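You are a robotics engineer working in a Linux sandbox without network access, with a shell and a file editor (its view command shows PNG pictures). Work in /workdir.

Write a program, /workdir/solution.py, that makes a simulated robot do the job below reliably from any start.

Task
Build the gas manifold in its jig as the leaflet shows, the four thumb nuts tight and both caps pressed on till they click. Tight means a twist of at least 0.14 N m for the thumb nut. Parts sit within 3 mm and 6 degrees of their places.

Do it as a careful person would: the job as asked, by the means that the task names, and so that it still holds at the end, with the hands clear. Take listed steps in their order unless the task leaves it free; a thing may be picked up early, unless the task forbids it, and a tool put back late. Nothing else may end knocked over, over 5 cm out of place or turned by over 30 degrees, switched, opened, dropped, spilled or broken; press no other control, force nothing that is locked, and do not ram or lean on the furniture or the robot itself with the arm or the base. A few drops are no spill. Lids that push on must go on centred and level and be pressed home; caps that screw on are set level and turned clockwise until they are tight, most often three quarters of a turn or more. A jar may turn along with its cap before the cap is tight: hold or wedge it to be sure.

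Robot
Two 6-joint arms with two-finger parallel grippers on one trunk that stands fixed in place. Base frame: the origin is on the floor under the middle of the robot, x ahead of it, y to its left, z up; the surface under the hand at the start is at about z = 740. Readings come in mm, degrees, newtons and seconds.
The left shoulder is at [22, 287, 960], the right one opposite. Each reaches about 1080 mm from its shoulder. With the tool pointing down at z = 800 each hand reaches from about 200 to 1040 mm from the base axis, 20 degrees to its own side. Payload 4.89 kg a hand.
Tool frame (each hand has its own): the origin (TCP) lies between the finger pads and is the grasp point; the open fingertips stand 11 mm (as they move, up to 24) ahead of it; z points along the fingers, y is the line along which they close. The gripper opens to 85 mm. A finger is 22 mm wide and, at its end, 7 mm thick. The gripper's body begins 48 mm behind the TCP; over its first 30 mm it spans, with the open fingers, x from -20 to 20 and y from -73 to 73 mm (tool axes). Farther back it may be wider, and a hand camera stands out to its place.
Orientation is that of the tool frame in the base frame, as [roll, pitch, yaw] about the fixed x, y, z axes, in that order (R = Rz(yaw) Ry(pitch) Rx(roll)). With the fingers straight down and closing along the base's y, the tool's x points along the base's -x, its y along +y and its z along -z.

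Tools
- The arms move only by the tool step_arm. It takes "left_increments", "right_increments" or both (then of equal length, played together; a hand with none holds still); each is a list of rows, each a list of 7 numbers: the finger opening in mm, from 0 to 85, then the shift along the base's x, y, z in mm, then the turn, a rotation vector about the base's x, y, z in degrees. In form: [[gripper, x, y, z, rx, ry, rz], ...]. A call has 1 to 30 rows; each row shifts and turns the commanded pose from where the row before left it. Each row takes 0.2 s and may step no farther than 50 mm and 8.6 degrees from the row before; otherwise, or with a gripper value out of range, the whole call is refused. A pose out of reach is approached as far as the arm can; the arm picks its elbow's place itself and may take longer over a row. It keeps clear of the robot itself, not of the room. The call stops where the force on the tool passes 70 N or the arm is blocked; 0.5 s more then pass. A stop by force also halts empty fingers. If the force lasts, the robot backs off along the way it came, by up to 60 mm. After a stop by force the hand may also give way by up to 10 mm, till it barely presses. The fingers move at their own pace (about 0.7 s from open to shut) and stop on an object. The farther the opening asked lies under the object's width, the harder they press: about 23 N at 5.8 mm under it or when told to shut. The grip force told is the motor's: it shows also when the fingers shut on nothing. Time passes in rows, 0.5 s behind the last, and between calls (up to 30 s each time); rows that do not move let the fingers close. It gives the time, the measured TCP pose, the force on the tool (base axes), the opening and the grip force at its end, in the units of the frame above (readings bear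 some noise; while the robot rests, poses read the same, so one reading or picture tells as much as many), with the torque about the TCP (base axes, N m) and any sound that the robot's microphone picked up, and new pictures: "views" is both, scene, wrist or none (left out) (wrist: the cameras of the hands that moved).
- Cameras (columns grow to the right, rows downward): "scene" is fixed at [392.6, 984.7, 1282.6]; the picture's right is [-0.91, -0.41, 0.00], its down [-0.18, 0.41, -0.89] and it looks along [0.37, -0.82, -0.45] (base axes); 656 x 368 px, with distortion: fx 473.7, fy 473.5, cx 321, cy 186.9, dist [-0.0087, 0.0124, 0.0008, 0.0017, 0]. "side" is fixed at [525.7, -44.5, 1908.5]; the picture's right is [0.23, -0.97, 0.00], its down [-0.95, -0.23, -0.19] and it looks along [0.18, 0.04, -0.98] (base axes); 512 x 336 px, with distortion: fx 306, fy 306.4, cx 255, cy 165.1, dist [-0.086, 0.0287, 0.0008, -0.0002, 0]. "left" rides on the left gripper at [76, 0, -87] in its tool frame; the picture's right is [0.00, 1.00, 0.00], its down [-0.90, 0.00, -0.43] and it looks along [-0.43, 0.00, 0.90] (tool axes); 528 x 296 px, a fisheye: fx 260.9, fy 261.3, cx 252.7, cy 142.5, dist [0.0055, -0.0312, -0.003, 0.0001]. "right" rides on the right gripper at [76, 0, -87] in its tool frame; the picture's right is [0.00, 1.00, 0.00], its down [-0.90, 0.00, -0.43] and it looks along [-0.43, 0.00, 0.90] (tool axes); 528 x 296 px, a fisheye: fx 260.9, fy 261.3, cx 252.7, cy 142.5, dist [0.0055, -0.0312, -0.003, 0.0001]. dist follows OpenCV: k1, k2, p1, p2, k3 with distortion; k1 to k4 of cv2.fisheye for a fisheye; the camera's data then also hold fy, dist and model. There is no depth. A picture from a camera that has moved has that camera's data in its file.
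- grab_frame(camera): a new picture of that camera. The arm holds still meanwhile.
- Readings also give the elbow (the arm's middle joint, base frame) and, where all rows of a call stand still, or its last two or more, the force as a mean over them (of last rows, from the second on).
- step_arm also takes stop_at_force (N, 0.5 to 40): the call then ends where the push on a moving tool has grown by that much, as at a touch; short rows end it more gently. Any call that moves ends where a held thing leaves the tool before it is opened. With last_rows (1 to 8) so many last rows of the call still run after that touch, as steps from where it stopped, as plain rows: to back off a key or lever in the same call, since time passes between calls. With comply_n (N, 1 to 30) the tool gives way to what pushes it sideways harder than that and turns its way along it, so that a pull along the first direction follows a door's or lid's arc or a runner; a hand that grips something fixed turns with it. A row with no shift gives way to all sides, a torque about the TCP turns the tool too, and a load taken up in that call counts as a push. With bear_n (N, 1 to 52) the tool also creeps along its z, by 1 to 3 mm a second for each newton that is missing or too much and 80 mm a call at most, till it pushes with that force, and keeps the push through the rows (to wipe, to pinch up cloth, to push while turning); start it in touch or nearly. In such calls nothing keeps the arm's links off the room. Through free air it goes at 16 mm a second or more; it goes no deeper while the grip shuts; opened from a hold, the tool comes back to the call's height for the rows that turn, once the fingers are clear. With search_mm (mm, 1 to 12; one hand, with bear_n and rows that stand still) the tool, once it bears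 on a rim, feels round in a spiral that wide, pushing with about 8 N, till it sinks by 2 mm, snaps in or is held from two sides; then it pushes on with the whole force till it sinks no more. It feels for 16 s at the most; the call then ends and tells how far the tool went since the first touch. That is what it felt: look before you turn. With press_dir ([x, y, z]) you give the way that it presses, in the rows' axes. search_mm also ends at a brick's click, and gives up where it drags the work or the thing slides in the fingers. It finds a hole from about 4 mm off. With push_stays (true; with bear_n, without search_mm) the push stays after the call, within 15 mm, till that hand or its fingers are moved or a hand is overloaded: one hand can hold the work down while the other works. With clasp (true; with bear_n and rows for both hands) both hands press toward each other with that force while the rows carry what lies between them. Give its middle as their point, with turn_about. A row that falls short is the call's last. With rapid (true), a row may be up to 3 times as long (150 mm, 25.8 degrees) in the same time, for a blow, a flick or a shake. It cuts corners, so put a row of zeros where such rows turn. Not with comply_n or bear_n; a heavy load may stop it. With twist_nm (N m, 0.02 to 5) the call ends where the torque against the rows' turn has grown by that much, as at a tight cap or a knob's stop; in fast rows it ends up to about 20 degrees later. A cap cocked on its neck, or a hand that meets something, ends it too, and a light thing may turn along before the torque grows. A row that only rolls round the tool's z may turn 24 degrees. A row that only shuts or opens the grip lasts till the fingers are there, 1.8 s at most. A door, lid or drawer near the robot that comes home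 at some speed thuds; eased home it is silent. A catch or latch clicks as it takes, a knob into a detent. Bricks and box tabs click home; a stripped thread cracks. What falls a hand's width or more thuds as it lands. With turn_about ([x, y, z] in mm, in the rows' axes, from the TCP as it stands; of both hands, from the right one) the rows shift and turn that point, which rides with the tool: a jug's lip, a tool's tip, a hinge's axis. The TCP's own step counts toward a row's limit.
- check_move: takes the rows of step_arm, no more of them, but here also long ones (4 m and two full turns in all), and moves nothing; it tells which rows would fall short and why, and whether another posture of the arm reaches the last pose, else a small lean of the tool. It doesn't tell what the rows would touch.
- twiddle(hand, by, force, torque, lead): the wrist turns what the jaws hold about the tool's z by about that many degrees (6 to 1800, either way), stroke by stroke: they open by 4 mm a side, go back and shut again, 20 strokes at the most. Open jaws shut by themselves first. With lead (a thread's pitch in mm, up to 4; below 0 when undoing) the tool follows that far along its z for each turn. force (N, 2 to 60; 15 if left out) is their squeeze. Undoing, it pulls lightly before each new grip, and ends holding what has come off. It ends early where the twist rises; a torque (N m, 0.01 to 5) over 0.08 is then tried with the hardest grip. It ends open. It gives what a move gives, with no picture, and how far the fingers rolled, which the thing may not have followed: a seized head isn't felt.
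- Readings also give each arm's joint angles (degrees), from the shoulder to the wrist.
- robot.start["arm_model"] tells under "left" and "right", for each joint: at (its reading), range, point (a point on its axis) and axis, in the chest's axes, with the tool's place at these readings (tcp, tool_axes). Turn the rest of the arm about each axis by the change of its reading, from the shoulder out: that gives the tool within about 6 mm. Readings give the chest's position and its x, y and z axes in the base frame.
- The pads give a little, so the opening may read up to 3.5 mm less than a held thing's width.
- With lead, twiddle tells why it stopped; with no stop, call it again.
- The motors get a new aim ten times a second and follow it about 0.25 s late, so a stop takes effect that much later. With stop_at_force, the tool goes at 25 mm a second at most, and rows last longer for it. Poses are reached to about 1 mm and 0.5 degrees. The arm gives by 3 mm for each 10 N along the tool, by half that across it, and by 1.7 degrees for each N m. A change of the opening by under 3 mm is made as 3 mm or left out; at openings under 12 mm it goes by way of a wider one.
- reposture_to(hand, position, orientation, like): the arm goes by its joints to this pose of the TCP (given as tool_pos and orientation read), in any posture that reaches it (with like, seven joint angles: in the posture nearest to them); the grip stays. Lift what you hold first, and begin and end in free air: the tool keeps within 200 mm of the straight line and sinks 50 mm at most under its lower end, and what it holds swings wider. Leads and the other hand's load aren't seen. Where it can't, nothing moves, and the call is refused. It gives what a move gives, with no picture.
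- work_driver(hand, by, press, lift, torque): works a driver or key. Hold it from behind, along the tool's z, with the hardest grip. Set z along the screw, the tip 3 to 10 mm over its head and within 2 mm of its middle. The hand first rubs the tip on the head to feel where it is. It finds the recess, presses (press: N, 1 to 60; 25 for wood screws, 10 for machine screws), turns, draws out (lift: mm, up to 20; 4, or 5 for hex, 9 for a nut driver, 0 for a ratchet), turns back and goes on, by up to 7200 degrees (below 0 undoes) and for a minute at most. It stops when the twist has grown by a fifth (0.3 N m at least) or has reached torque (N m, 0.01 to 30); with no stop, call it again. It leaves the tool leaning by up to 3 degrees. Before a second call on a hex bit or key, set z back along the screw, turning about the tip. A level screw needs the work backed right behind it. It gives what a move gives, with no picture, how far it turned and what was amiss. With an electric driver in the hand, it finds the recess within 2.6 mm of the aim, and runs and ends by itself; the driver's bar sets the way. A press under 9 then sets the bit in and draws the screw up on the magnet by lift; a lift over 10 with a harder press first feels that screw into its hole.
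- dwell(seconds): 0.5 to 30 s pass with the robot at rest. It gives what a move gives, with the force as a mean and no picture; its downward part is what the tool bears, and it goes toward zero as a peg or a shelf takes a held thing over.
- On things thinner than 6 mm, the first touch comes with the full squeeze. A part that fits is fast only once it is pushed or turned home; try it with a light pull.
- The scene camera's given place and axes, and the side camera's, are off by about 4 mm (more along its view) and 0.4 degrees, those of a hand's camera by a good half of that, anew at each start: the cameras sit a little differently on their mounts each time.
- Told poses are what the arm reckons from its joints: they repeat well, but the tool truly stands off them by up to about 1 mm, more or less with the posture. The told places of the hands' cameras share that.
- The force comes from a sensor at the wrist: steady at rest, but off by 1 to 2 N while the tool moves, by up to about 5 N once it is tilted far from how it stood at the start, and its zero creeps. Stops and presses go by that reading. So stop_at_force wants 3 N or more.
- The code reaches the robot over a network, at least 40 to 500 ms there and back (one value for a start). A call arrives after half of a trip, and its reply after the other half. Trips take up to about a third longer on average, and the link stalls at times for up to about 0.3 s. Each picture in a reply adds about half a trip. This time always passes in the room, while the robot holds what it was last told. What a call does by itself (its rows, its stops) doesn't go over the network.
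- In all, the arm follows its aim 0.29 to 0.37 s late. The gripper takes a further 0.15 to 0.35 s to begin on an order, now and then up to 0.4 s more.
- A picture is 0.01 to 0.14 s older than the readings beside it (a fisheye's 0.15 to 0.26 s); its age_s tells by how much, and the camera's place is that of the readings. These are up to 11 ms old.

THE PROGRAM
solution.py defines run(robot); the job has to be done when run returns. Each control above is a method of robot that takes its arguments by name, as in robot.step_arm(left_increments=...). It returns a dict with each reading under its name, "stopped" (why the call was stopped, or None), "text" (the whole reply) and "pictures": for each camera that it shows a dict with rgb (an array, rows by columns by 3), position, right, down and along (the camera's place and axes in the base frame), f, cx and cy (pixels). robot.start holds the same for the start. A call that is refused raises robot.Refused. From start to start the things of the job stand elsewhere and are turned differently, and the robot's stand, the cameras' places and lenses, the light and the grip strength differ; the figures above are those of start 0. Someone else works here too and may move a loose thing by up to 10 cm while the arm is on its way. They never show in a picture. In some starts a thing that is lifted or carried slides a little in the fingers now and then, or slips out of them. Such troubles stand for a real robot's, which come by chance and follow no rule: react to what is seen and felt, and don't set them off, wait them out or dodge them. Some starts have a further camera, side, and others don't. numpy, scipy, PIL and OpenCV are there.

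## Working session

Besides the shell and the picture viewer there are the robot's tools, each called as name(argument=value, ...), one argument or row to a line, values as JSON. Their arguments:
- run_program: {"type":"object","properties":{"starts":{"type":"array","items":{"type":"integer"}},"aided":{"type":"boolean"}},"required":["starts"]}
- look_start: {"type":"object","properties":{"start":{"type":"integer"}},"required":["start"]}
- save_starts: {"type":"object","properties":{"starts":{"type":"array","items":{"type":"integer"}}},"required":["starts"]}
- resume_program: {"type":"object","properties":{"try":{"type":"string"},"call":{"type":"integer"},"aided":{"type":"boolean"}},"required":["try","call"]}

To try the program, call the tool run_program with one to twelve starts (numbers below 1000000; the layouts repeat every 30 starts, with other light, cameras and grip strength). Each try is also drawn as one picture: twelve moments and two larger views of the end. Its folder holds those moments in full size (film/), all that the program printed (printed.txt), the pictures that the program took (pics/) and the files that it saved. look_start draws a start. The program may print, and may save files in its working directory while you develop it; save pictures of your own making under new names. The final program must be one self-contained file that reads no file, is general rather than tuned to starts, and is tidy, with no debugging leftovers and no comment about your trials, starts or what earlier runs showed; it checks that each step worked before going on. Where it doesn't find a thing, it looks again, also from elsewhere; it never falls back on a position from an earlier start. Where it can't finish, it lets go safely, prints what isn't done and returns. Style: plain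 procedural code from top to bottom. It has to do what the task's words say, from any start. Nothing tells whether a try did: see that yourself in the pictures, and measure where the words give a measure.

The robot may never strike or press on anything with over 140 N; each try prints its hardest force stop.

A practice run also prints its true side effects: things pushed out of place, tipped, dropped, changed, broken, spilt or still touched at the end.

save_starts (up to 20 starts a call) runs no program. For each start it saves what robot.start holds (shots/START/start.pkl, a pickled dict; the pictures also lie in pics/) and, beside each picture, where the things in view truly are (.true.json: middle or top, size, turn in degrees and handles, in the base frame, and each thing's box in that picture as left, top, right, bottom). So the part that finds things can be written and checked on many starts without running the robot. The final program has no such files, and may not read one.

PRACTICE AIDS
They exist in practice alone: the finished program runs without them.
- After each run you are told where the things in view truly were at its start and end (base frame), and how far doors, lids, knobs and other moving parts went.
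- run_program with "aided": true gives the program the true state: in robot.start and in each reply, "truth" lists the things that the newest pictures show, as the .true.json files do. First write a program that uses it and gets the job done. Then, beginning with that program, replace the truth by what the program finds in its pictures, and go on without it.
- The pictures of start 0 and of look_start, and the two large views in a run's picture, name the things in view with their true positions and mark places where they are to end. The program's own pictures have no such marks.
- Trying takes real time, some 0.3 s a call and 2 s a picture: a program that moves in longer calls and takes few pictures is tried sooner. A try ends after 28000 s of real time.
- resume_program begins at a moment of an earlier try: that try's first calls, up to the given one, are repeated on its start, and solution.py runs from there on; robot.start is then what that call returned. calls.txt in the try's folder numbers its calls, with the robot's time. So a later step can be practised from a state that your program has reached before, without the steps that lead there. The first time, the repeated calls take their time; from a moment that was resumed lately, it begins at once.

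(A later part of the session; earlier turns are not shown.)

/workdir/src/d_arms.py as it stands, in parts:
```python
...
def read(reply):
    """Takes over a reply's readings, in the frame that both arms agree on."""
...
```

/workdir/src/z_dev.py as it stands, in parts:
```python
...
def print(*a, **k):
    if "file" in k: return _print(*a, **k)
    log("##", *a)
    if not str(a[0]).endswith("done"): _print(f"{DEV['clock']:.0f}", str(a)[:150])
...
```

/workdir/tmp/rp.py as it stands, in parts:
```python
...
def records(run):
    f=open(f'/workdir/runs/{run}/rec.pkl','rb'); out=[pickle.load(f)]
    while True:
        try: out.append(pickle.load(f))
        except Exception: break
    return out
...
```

```bash
cd /workdir/tmp; cat q10.py | head -20; python q10.py 025_start21 valve 798,25 | tail -20; cd ..; awk '/^\[(1053|1139|1176|1214|1242|1279) /{f=8} f>0{print; f--}' runs/025_start21/log.txt | cut -c1-170 | grep -v found | head -50
```

```text
exec(open('rp.py').read())
run,kind=sys.argv[1:3]; pt=np.array(list(map(float,sys.argv[3].split(','))))
R=records(run); F=frames(R); last=None
for n,i in enumerate(F[1:],1):
    T=[t for t in R[i][2].get('truth') or [] if NAME.get(t['name'])==kind and distance(t['centre'][:2],pt)<35]
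    s=[(t['centre'],t['tilt'],t.get('turn',t.get('yaw'))) for t in T]
    if s and s!=last: print(n,i,R[i][2].get('clock'),s); last=s
print(T and T[0])
52 203 None [([796.0, 24.0, 789.0], 1, -90.0)]
53 213 None [([798.0, 24.0, 777.0], 10, -89.0)]
58 243 None [([795.0, 24.0, 777.0], 8, -88.0)]
110 510 None [([796.0, 25.0, 788.0], 1, -90.0)]
111 521 None [([797.0, 25.0, 772.0], 0, -90.0)]
{'name': 'stud valve', 'centre': [797.0, 25.0, 772.0], 'size': [24.0, 101.0, 40.0], 'yaw': -90.0, 'tilt': 0, 'foot_top_z': [752.0, 792.0]}
[1053 c561 p129] plan sweep 9.5 seal [ 850. -183.  742.] tilt 0 s0.87 true-est [ 0.6 -0.2  0. ] tilt 0 | r [ 863. -179.  763.] tilt 0 cam 0.0 yaw 90 45 [64.  -0.1  0. ]
[1065 c566 p129]   descend left -1.7 lateral [-0.1  0.4]
[1072 c570 p129] plan: none for seal []
[1072 c570 p129] search seal 2 [ 866.9 -183.   740. ]
[1091 c580 p133]   seated True valve [798. 175. 772.] tilt 0 s0.88 true-est [-0.8  0.2  0. ] tilt 0
[1093 c582 p134]   seated True valve [798. 100. 772.] tilt 0 s0.87 true-est [-0.7  0.2  0. ] tilt 0
[1139 c605 p144] plan sweep 8.4 seal [ 859. -182.  742.] tilt 0 s0.87 true-est [ 0.  -0.6  0. ] tilt 0 | r [ 800. -178.  752.] tilt 0 cam 0.0 yaw 90 85 [48.  -0.1  0. ]
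[1156 c614 p144]   descend left -1.1 lateral [-0.3 -0.7]
[1164 c618 p144] search seal 0 [ 905.9 -182.7  740. ]
[1176 c625 p147] plan sweep 7.9 seal [ 863. -183.  742.] tilt 0 s0.88 true-est [-0.5 -0.3 -0.1] tilt 0 | r [ 885. -179.  759.] tilt 0 cam 0.0 yaw -90 65 [48.  -0.1  0. ]
[1196 c634 p147]   descend left -1.6 lateral [-0.3  0.4]
[1204 c638 p147] search seal 0 [ 910.  -182.   740.1]
[1214 c644 p150] plan sweep 7.4 seal [ 870. -183.  742.] tilt 0 s0.88 true-est [-0.7  0.2 -0.1] tilt 0 | r [ 892. -179.  759.] tilt 0 cam 0.0 yaw 90 65 [40.  -0.1  0. ]
[1230 c649 p150]   descend left 6.4 lateral [ 0.1 -0.1]
[1232 c650 p150] search seal 0 [ 869.7 -183.2  740.1]
[1242 c656 p153] plan sweep 7.0 seal [ 870. -183.  742.] tilt 0 s0.88 true-est [-0.8  0.2  0. ] tilt 0 | r [ 882. -179.  763.] tilt 0 cam 0.0 yaw -90 45 [40.  -0.1  0. ]
[1261 c664 p153]   descend left -1.6 lateral [0.1 0.8]
[1269 c668 p153] search seal 0 [ 902.9 -182.8  740. ]
[1279 c674 p156] plan sweep 6.0 seal [ 883. -183.  742.] tilt 0 s0.87 true-est [-0.4  0.3  0. ] tilt 0 | r [ 896. -179.  763.] tilt 0 cam 0.0 yaw 90 45 [24. -0.  0.]
[1298 c682 p156]   descend left -1.1 lateral [-0.2  0.8]
[1305 c686 p156] search seal 0 [ 906.8 -182.9  740. ]
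[1315 c692 p159] plan direct 4.1 seal [ 899. -183.  742.] tilt 0 s0.90 true-est [-0.7  0.1  0. ] tilt 0 | r [ 899. -183.  765.] tilt 0 cam -0.0 yaw 30 -> r [805.  25. 803
[1322 c696 p161] plan direct 3.1 seal [ 899. -183.  742.] tilt 0 s0.90 true-est [-1.1 -0.4  0.1] tilt 0 | r [ 899. -183.  765.] tilt 0 cam -0.0 yaw 30 -> r [805.  25. 803
[1334 c703 p161]   descend left -0.8 lateral [0.  0.3]
```

```bash
cd /workdir/tmp; cat > q13.py <<'EOF'
import sys
exec(open('rp.py').read())
R=records(sys.argv[1])
for i in range(int(sys.argv[2]),int(sys.argv[3])):
    n,k,r=R[i]
    if n=='grab_frame': print(i,'pic'); continue
    side='left' if 'left_increments' in k or k.get('hand')=='left' else 'right'
    rows=np.array(k.get(side+'_increments',[[0]*7]))
    print(i,n[:5],side[0],len(rows),rows[-1,0].round(1),rows[:,1:4].sum(0).round(1),k.get('stop_at_force',''),'->',np.array(r[side+'_tool_pos']),np.array(r[side+'_contact_force']),r[side+'_opening'],(r['stopped'] or '')[:50])
EOF
python q13.py 025_start21 562 571; python q13.py 025_start21 606 619;  python q13.py 025_start21 626 639; python q13.py 025_start21 645 651; python q13.py 025_start21 451 463
```

```text
562 step_ r 8 70.0 [61.9 -3.9  1.2]  -> [ 863.6 -178.8  800.9] [-0.3  0.  -0.5] 70.5 
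563 step_ r 1 45.0 [0. 0. 0.]  -> [ 863.6 -178.7  801.1] [-0.3 -0.5 -0.3] 45.2 
564 step_ r 2 45.0 [-0.8  0.   0. ]  -> [ 862.1 -178.4  801.2] [ 0.2 -0.3 -0.2] 45.2 
565 step_ r 8 45.0 [  0.    0.  -28.4] 8.0 -> [ 862.6 -178.6  772.5] [-0.3 -0.2  0.1] 45.2 
566 step_ r 8 45.0 [  0.    0.  -11.2] 4.0 -> [ 862.7 -178.3  761.1] [-0.1 -0.2  0.9] 45.2 
567 step_ r 2 45.0 [0.  0.  1.5]  -> [ 862.7 -178.4  761.9] [ 0.1 -0.1 -0.1] 45.2 
568 step_ r 22 45.0 [64.  -0.1  0. ] 8.0 -> [ 879.4 -178.9  764.9] [1.  0.6 2.4] 45.2 stopped in row 8 (right hand): the force on the to
569 step_ r 3 45.0 [-2.  0.  0.]  -> [ 877.5 -178.6  764.5] [ 0.8 -0.2  4.1] 45.6 
570 step_ r 5 45.0 [ 0.  0. 30.]  -> [ 876.6 -178.2  792.2] [ 0.  -0.1  0. ] 45.2 
606 step_ r 8 70.0 [-10.7  -4.3  -9.1]  -> [ 799.8 -178.5  791. ] [ 0.  -0.2  0.2] 70.5 
607 step_ r 1 85.0 [0. 0. 0.]  -> [ 799.8 -178.5  791. ] [ 0.  -0.4  0. ] 85.2 
608 step_ r 2 85.0 [-0.4  0.3  0. ]  -> [ 798.9 -177.6  791. ] [ 0.3 -0.5  0.2] 85.2 
609 step_ r 8 85.0 [  0.   0. -29.] 8.0 -> [ 799.7 -177.3  761.5] [-0.1 -0.4  0.3] 85.2 
610 step_ r 2 85.0 [-0.3 -0.9  0.5]  -> [ 799.2 -178.8  762.6] [ 0.  -0.4 -0.2] 85.2 
611 step_ r 3 85.0 [ 0.2  0.6 -0.6]  -> [ 799.5 -177.3  761.6] [-0.6 -0.7 -0.1] 85.2 
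612 step_ r 2 85.0 [-0.1 -0.9  0.4]  -> [ 799.1 -178.7  762.4] [-0.6 -0.2 -0.1] 85.2 
613 step_ r 2 85.0 [ 0.3  0.5 -0.4]  -> [ 799.1 -178.6  761.5] [-0.2 -0.3 -0.3] 85.2 
614 step_ r 8 85.0 [  0.   0. -11.] 4.0 -> [ 799.1 -178.9  750.9] [ 0.  -0.7 -0.2] 85.2 
615 step_ r 2 85.0 [0.  0.  1.5]  -> [ 799.3 -178.7  752.2] [-0.4 -0.7 -0.7] 85.2 
616 step_ r 17 85.0 [48.  -0.1  0. ] 8.0 -> [ 846.4 -178.5  752. ] [-0.7 -0.2  0. ] 85.2 
617 step_ r 3 85.0 [-2.  0.  0.]  -> [ 845.2 -178.2  752.2] [-0.2 -0.4  0.2] 85.2 
618 step_ r 5 85.0 [ 0.  0. 30.]  -> [ 844.9 -178.3  782.1] [-0.3 -0.3 -1. ] 85.2 
626 step_ r 1 65.0 [0. 0. 0.]  -> [ 905.8 -182.7  890.6] [-1.  -0.2 -0.1] 65.3 
627 step_ r 4 65.0 [-20.8   4.1   0. ]  -> [ 885.2 -178.6  891.2] [ 0.  -0.2 -0.1] 65.3 
628 step_ r 30 65.0 [   0.     0.  -118.6] 8.0 -> [ 884.9 -178.5  770.5] [-0.5 -0.9 -0.2] 65.3 
629 step_ r 1 65.0 [ 0.  0. -4.] 8.0 -> [ 884.8 -178.4  766.6] [ 0.1 -0.7  0.5] 65.3 
630 step_ r 3 65.0 [ 0.2 -0.2  2. ]  -> [ 885.2 -179.   768.9] [-0.5 -0.5 -0.3] 65.3 
631 step_ r 2 65.0 [-0.2  0.4 -0.3]  -> [ 884.8 -178.3  769. ] [ 0.  -0.5  0. ] 65.3 
632 step_ r 2 65.0 [ 0.2 -0.3 -0.4]  -> [ 885.2 -179.   767.9] [-0.2 -0.4  0. ] 65.3 
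633 step_ r 2 65.0 [-0.2  0.4  0.7]  -> [ 884.7 -178.3  768.9] [-0.4 -0.3 -0.1] 65.3 
634 step_ r 8 65.0 [  0.    0.  -11.8] 4.0 -> [ 884.7 -178.2  757. ] [-0.6 -0.3 -0.1] 65.3 
635 step_ r 2 65.0 [0.  0.  1.5]  -> [ 884.8 -178.3  758.2] [-0.5 -0.4 -0.7] 65.3 
636 step_ r 17 65.0 [48.  -0.1  0. ] 8.0 -> [ 932.5 -177.9  758.3] [-1.   0.1 -0.2] 65.3 
637 step_ r 3 65.0 [-2.  0.  0.]  -> [ 930.5 -178.1  758.6] [-0.1 -0.2 -0.1] 65.3 
638 step_ r 5 65.0 [ 0.  0. 30.]  -> [ 930.5 -178.1  788.3] [-0.5 -0.5 -0.5] 65.3 
645 step_ r 1 65.0 [0. 0. 0.]  -> [ 909.8 -181.9  889.8] [ 0.1 -0.3 -0.6] 65.3 
646 step_ r 6 65.0 [-17.6   2.8   0. ]  -> [ 892.1 -179.5  889.9] [-0.1  0.1 -0.1] 65.3 
647 step_ r 30 65.0 [   0.     0.  -117.4] 8.0 -> [ 891.9 -179.4  772.7] [-0.6 -0.6 -0.5] 65.3 
648 step_ r 1 65.0 [ 0.   0.  -3.9] 8.0 -> [ 892.1 -179.3  768.7] [-0.5 -0.2 -0.3] 65.3 
649 step_ r 8 65.0 [  0.    0.  -11.6] 4.0 -> [ 892.3 -179.2  765. ] [ 0.1 -0.6  0.9] 65.3 stopped in row 6 (right hand): the force on the to
650 step_ r 5 65.0 [ 0.  0. 30.]  -> [ 892.1 -179.3  795. ] [ 0.   0.  -0.5] 65.3 
451 step_ l 1 45.0 [0. 0. 0.]  -> [815.9  24.3 812.7] [0.7 0.4 0.4] 44.9 
452 step_ l 2 45.0 [-0.   0.1  0. ]  -> [815.8  24.4 812.7] [0.9 0.4 0.7] 44.9 
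453 step_ l 7 45.0 [  0.    0.  -27.9] 8.0 -> [815.5  24.7 784.8] [0.2 0.6 1. ] 44.9 
454 step_ l 2 45.0 [ 0.4 -0.3 -0. ]  -> [816.2  25.3 784.8] [0.4 1.  0.4] 44.9 
455 step_ l 2 45.0 [-0.3 -0.9 -0. ]  -> [816.1  24.  784.8] [0.4 0.8 0.9] 44.9 
456 step_ l 2 45.0 [-0.2  0.4 -0. ]  -> [816.1  23.9 784.9] [ 0.4  0.4 -0.1] 44.9 
457 step_ l 2 45.0 [-0.2  0.5 -0.1]  -> [815.4  24.6 784.7] [0.6 0.7 0.7] 44.9 
458 step_ l 8 45.0 [  0.    0.  -11.4] 4.0 -> [815.5  24.4 774.3] [0.5 0.7 1.2] 44.9 stopped in row 8 (left hand): the force on the too
459 step_ l 2 45.0 [0.  0.  1.5]  -> [816.   24.4 775.3] [0.1 0.7 0.7] 44.9 
460 step_ l 19 45.0 [56.  -0.1  0. ] 8.0 -> [870.5  25.3 775.2] [ 0.1  0.8 -0.4] 44.9 
461 step_ l 3 45.0 [-2.  0.  0.]  -> [868.3  24.9 775.2] [0.6 0.5 0.4] 44.9 
462 step_ l 5 45.0 [ 0.  0. 30.]  -> [868.5  25.  805.7] [0.5 0.3 0.4] 44.9 
```

```bash
cd /workdir; awk '/^\[272 /{f=1} /^\[400 /{f=0} f' runs/025_start21/log.txt | head -32 | cut -c1-220; cd tmp; python q13.py 025_start21 192 216; cat q8.py
```

```text
[272 c137 p38]     step_arm stopped in row 13 (right hand): the held thing left the tool; the commanded {}
[272 c137 p38] ## the valve slipped out of the fingers
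[274 c138 p38] search valve 0 [728.1  26.1 774.7]
[291 c145 p41]   found valve [742.  17. 764.] tilt 85 s0.73 true-est [ 0.1 -0.2  1.4] tilt 84 shown 1.00
[291 c145 p41] plan relay 12.4 valve [742.  17. 764.] tilt 85 s0.73 true-est [ 0.1 -0.2  1.4] tilt 84 | l [758.  -3. 780.] tilt 21 cam -0.3 yaw -61 -> l [694.  85. 793.] tilt 44 cam 0.7 yaw -30
[302 c149 p43]   found valve [742.  17. 764.] tilt 90 s0.81 true-est [-0.5 -0.3  1.1] tilt 84 shown 0.99
[302 c149 p43] plan relay 13.8 valve [742.  17. 764.] tilt 90 s0.81 true-est [-0.5 -0.3  1.1] tilt 84 | r [758.   4. 783.] tilt 0 cam 0.0 yaw 117 -> r [686.  89. 788.] tilt 68 cam -0.9 yaw 150
[317 c155 p45]   found valve [738.  26. 752.] tilt 90 s0.78 true-est [ 3.7 -8.5 12.9] tilt 84 shown 0.97
[317 c155 p45] plan direct 1.5 valve [929. 543. 760.] tilt 0 s0.82 true-est [-0.1 -0.6 -0.1] tilt 0 | l [922. 546. 775.] tilt 0 cam 0.0 yaw 152 -> l [805. 100. 787.] tilt 0 cam -0.0 yaw -0
[332 c160 p47]   found valve [929. 542. 760.] tilt 0 s0.87 true-est [-0.2  0.5  0.2] tilt 0 shown 1.00
[332 c160 p47] plan direct 0.6 valve [929. 542. 760.] tilt 0 s0.87 true-est [-0.2  0.5  0.2] tilt 0 | l [923. 545. 775.] tilt 0 cam -0.0 yaw 152 -> l [805. 100. 787.] tilt 0 cam -0.0 yaw -0
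[347 c168 p47]   descend left -0.3 lateral [ 0.1 -0.3]
[348 c169 p47]   grasp opening 24.1
[356 c173 p48]   hover jig [-0.6  0.3  0.7] valve [798. 100. 787.] tilt 0 s0.87 true-est [0.  0.1 0.2] tilt 1
[366 c180 p48]   descend left -0.8 lateral [-0.3  0. ]
[370 c184 p49]   seated True valve [798. 100. 772.] tilt 0 s0.87 true-est [-0.7  0.2  0. ] tilt 0
[370 c184 p49] ## valve at 38 mm: done
[370 c184 p49] plan direct 1.3 valve [665. 200. 760.] tilt 0 s0.84 true-est [ 0.4 -0.7  0.2] tilt 0 | r [658. 204. 775.] tilt 0 cam 0.0 yaw 147 -> r [805.  25. 787.] tilt 0 cam -0.0 yaw -0
[382 c190 p51]   found valve [664. 200. 759.] tilt 0 s0.88 true-est [ 0.5 -0.9  0.5] tilt 0 shown 0.99
[382 c190 p51] plan direct 0.4 valve [664. 200. 759.] tilt 0 s0.88 true-est [ 0.5 -0.9  0.5] tilt 0 | r [658. 204. 774.] tilt 0 cam -0.0 yaw 147 -> r [805.  25. 787.] tilt 0 cam -0.0 yaw -0
[396 c198 p51]   descend left 0.4 lateral [-0.3 -0.2]
[397 c199 p51]   grasp opening 24.1
[405 c203 p52]   hover jig [ 0.   0.6 -0.3] valve [797.  25. 788.] tilt 0 s0.88 true-est [-1.3 -0.7  0.9] tilt 1
[412 c208 p52]   descend left 10.0 lateral [-0.2 -0.2]
[417 c209 p52]     step_arm stopped in row 4 (right hand): it sank and bears again, or is held from two {'the right tool went since the first touch': [0.8, -1.2, -7.2]}
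[421 c213 p53]   seated True valve [798.  25. 772.] tilt 0 s0.88 true-est [ 0.4 -0.8  5. ] tilt 10
[421 c213 p53] ## valve at -38 mm: done
[421 c213 p53] plan relay 29.3 valve [738.  26. 752.] tilt 90 s0.78 true-est [-0.3 -7.5 11.9] tilt 89 | r [724.  27. 766.] tilt 0 cam -0.0 yaw 0 -> r [684.  66. 766.] tilt 0 cam 0.0 yaw 55
[426 c217 p55]   found valve [739.  19. 764.] tilt 90 s0.76 true-est [-1.3 -0.9  0.4] tilt 89 shown 0.88
[426 c217 p55] plan relay 24.7 valve [739.  19. 764.] tilt 90 s0.76 true-est [-1.3 -0.9  0.4] tilt 89 | r [746.  27. 778.] tilt 12 cam -0.2 yaw 30 -> r [691.  87. 766.] tilt 12 cam -0.2 yaw 84
[436 c222 p57]   found valve [739.  19. 764.] tilt 90 s0.79 true-est [-1.1 -0.7  0.4] tilt 89 shown 0.88
[436 c222 p57] plan relay 23.7 valve [739.  19. 764.] tilt 90 s0.79 true-est [-1.1 -0.7  0.4] tilt 89 | r [746.  27. 778.] tilt 12 cam -0.2 yaw 30 -> r [691.  87. 766.] tilt 12 cam -0.2 yaw 84
192 step_ r 2 33.0 [0.4 0.9 0. ]  -> [658.  204.7 813.3] [-0.5 -0.3 -0.1] 33.1 
193 step_ r 8 33.0 [  0.   0. -29.] 8.0 -> [658.2 204.5 784.2] [-0.5  0.2  0.7] 33.1 
194 step_ r 2 33.0 [-0.2 -0.4  0.1]  -> [658.2 204.6 784.1] [ 0.  -0.3  0.1] 33.1 
195 step_ r 2 33.0 [-0.2 -0.5  0.2]  -> [658.1 203.3 784. ] [0.3 0.2 0.4] 33.1 
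196 step_ r 2 33.0 [-0.1  0.8  0.3]  -> [658.4 204.6 785.1] [0.2 0.2 0.1] 33.1 
197 step_ r 2 33.0 [-0.4 -0.5 -0.8]  -> [657.6 204.1 783.9] [ 0.   0.1 -0.1] 33.1 
198 step_ r 7 33.0 [ 0.   0.  -9.6] 6.0 -> [657.7 203.9 774.7] [-0.3  0.   0.5] 33.1 
199 step_ r 1 0.0 [0. 0. 0.]  -> [657.8 203.8 774.7] [-0.5  0.2  0.4] 24.1 
200 step_ r 3 0.0 [ 0.   0.  18.6]  -> [657.3 203.6 793.2] [ 0.   0.1 -1.5] 24.1 
201 step_ r 22 0.0 [ 147.7 -178.7   24.1]  -> [806.1  25.5 816.6] [-0.3  0.1 -1. ] 24.1 
202 step_ r 3 0.0 [ -1.1  -0.6 -14.4]  -> [804.7  24.8 803.4] [-0.4 -0.5 -0.9] 24.1 
203 pic
204 step_ r 2 0.0 [0.5 0.8 0. ]  -> [805.6  25.2 802.1] [-0.1 -0.3 -0.3] 24.1 
205 step_ r 2 0.0 [-0.   0.  -5.1] 8.0 -> [805.5  25.3 797.7] [-0.2  0.  -0.4] 24.1 
206 step_ r 2 0.0 [-0.3  0.3 -0.7]  -> [804.9  25.8 797.7] [ 0.6 -0.1  2. ] 24.1 
207 step_ r 2 0.0 [ 0.3 -0.2 -0.7]  -> [805.4  25.5 797.6] [-0.7 -1.4  2.9] 24.1 
208 step_ r 9 0.0 [ -0.    0.  -12.6] 4.0 -> [805.   25.4 797. ] [-0.1 -0.3  0. ] 24.1 stopped in row 4 (right hand): the force on the to
209 step_ r 4 0.0 [0. 0. 0.]  -> [806.5  25.  789.9] [-0.7 -0.4  1. ] 24.1 stopped in row 4 (right hand): it sank and bears a
210 step_ r 1 33.0 [0. 0. 0.]  -> [806.5  25.1 789.8] [-0.5  0.   0.3] 33.1 
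211 step_ r 5 33.0 [-0.   0.2 30. ]  -> [806.8  24.8 819.5] [-0.4 -0.1 -0.3] 33.1 
212 step_ r 3 70.0 [ 0.  0. 15.]  -> [806.9  25.3 834.4] [-0.2  0.   0.6] 69.9 
213 pic
214 step_ r 6 70.0 [-82.5 -53.4  16.3]  -> [724.5 -28.7 850.8] [ 0.1 -0.1  0.1] 69.9 
215 pic
exec(open('rp.py').read())
# zoomed crops: run idx... round a thing kind
run=sys.argv[1]; kind=sys.argv[2]
R,F,V=setup(run); ims=[]
for i in map(int,sys.argv[3:]):
    v=getview(R,F[i])
    T=[t for t in v['truth'] if NAME.get(t['name'])==kind]
    if not T: continue
    t=min(T,key=lambda t:distance(t['centre'],v['tool'][:3,3]))
    p=project(v,np.array(t['centre'],float)); h=int(28/pixel_size(v,t['centre']))
    im=cv2.resize(crop(v['rgb'][:,:,::-1].copy(),np.round(p-h),(2*h,2*h)),(300,300),interpolation=cv2.INTER_CUBIC)
    cv2.putText(im,f"{i} t{t['tilt']}",(5,15),0,.5,(0,0,255)); ims.append(im)
sheet(ims,5)
```

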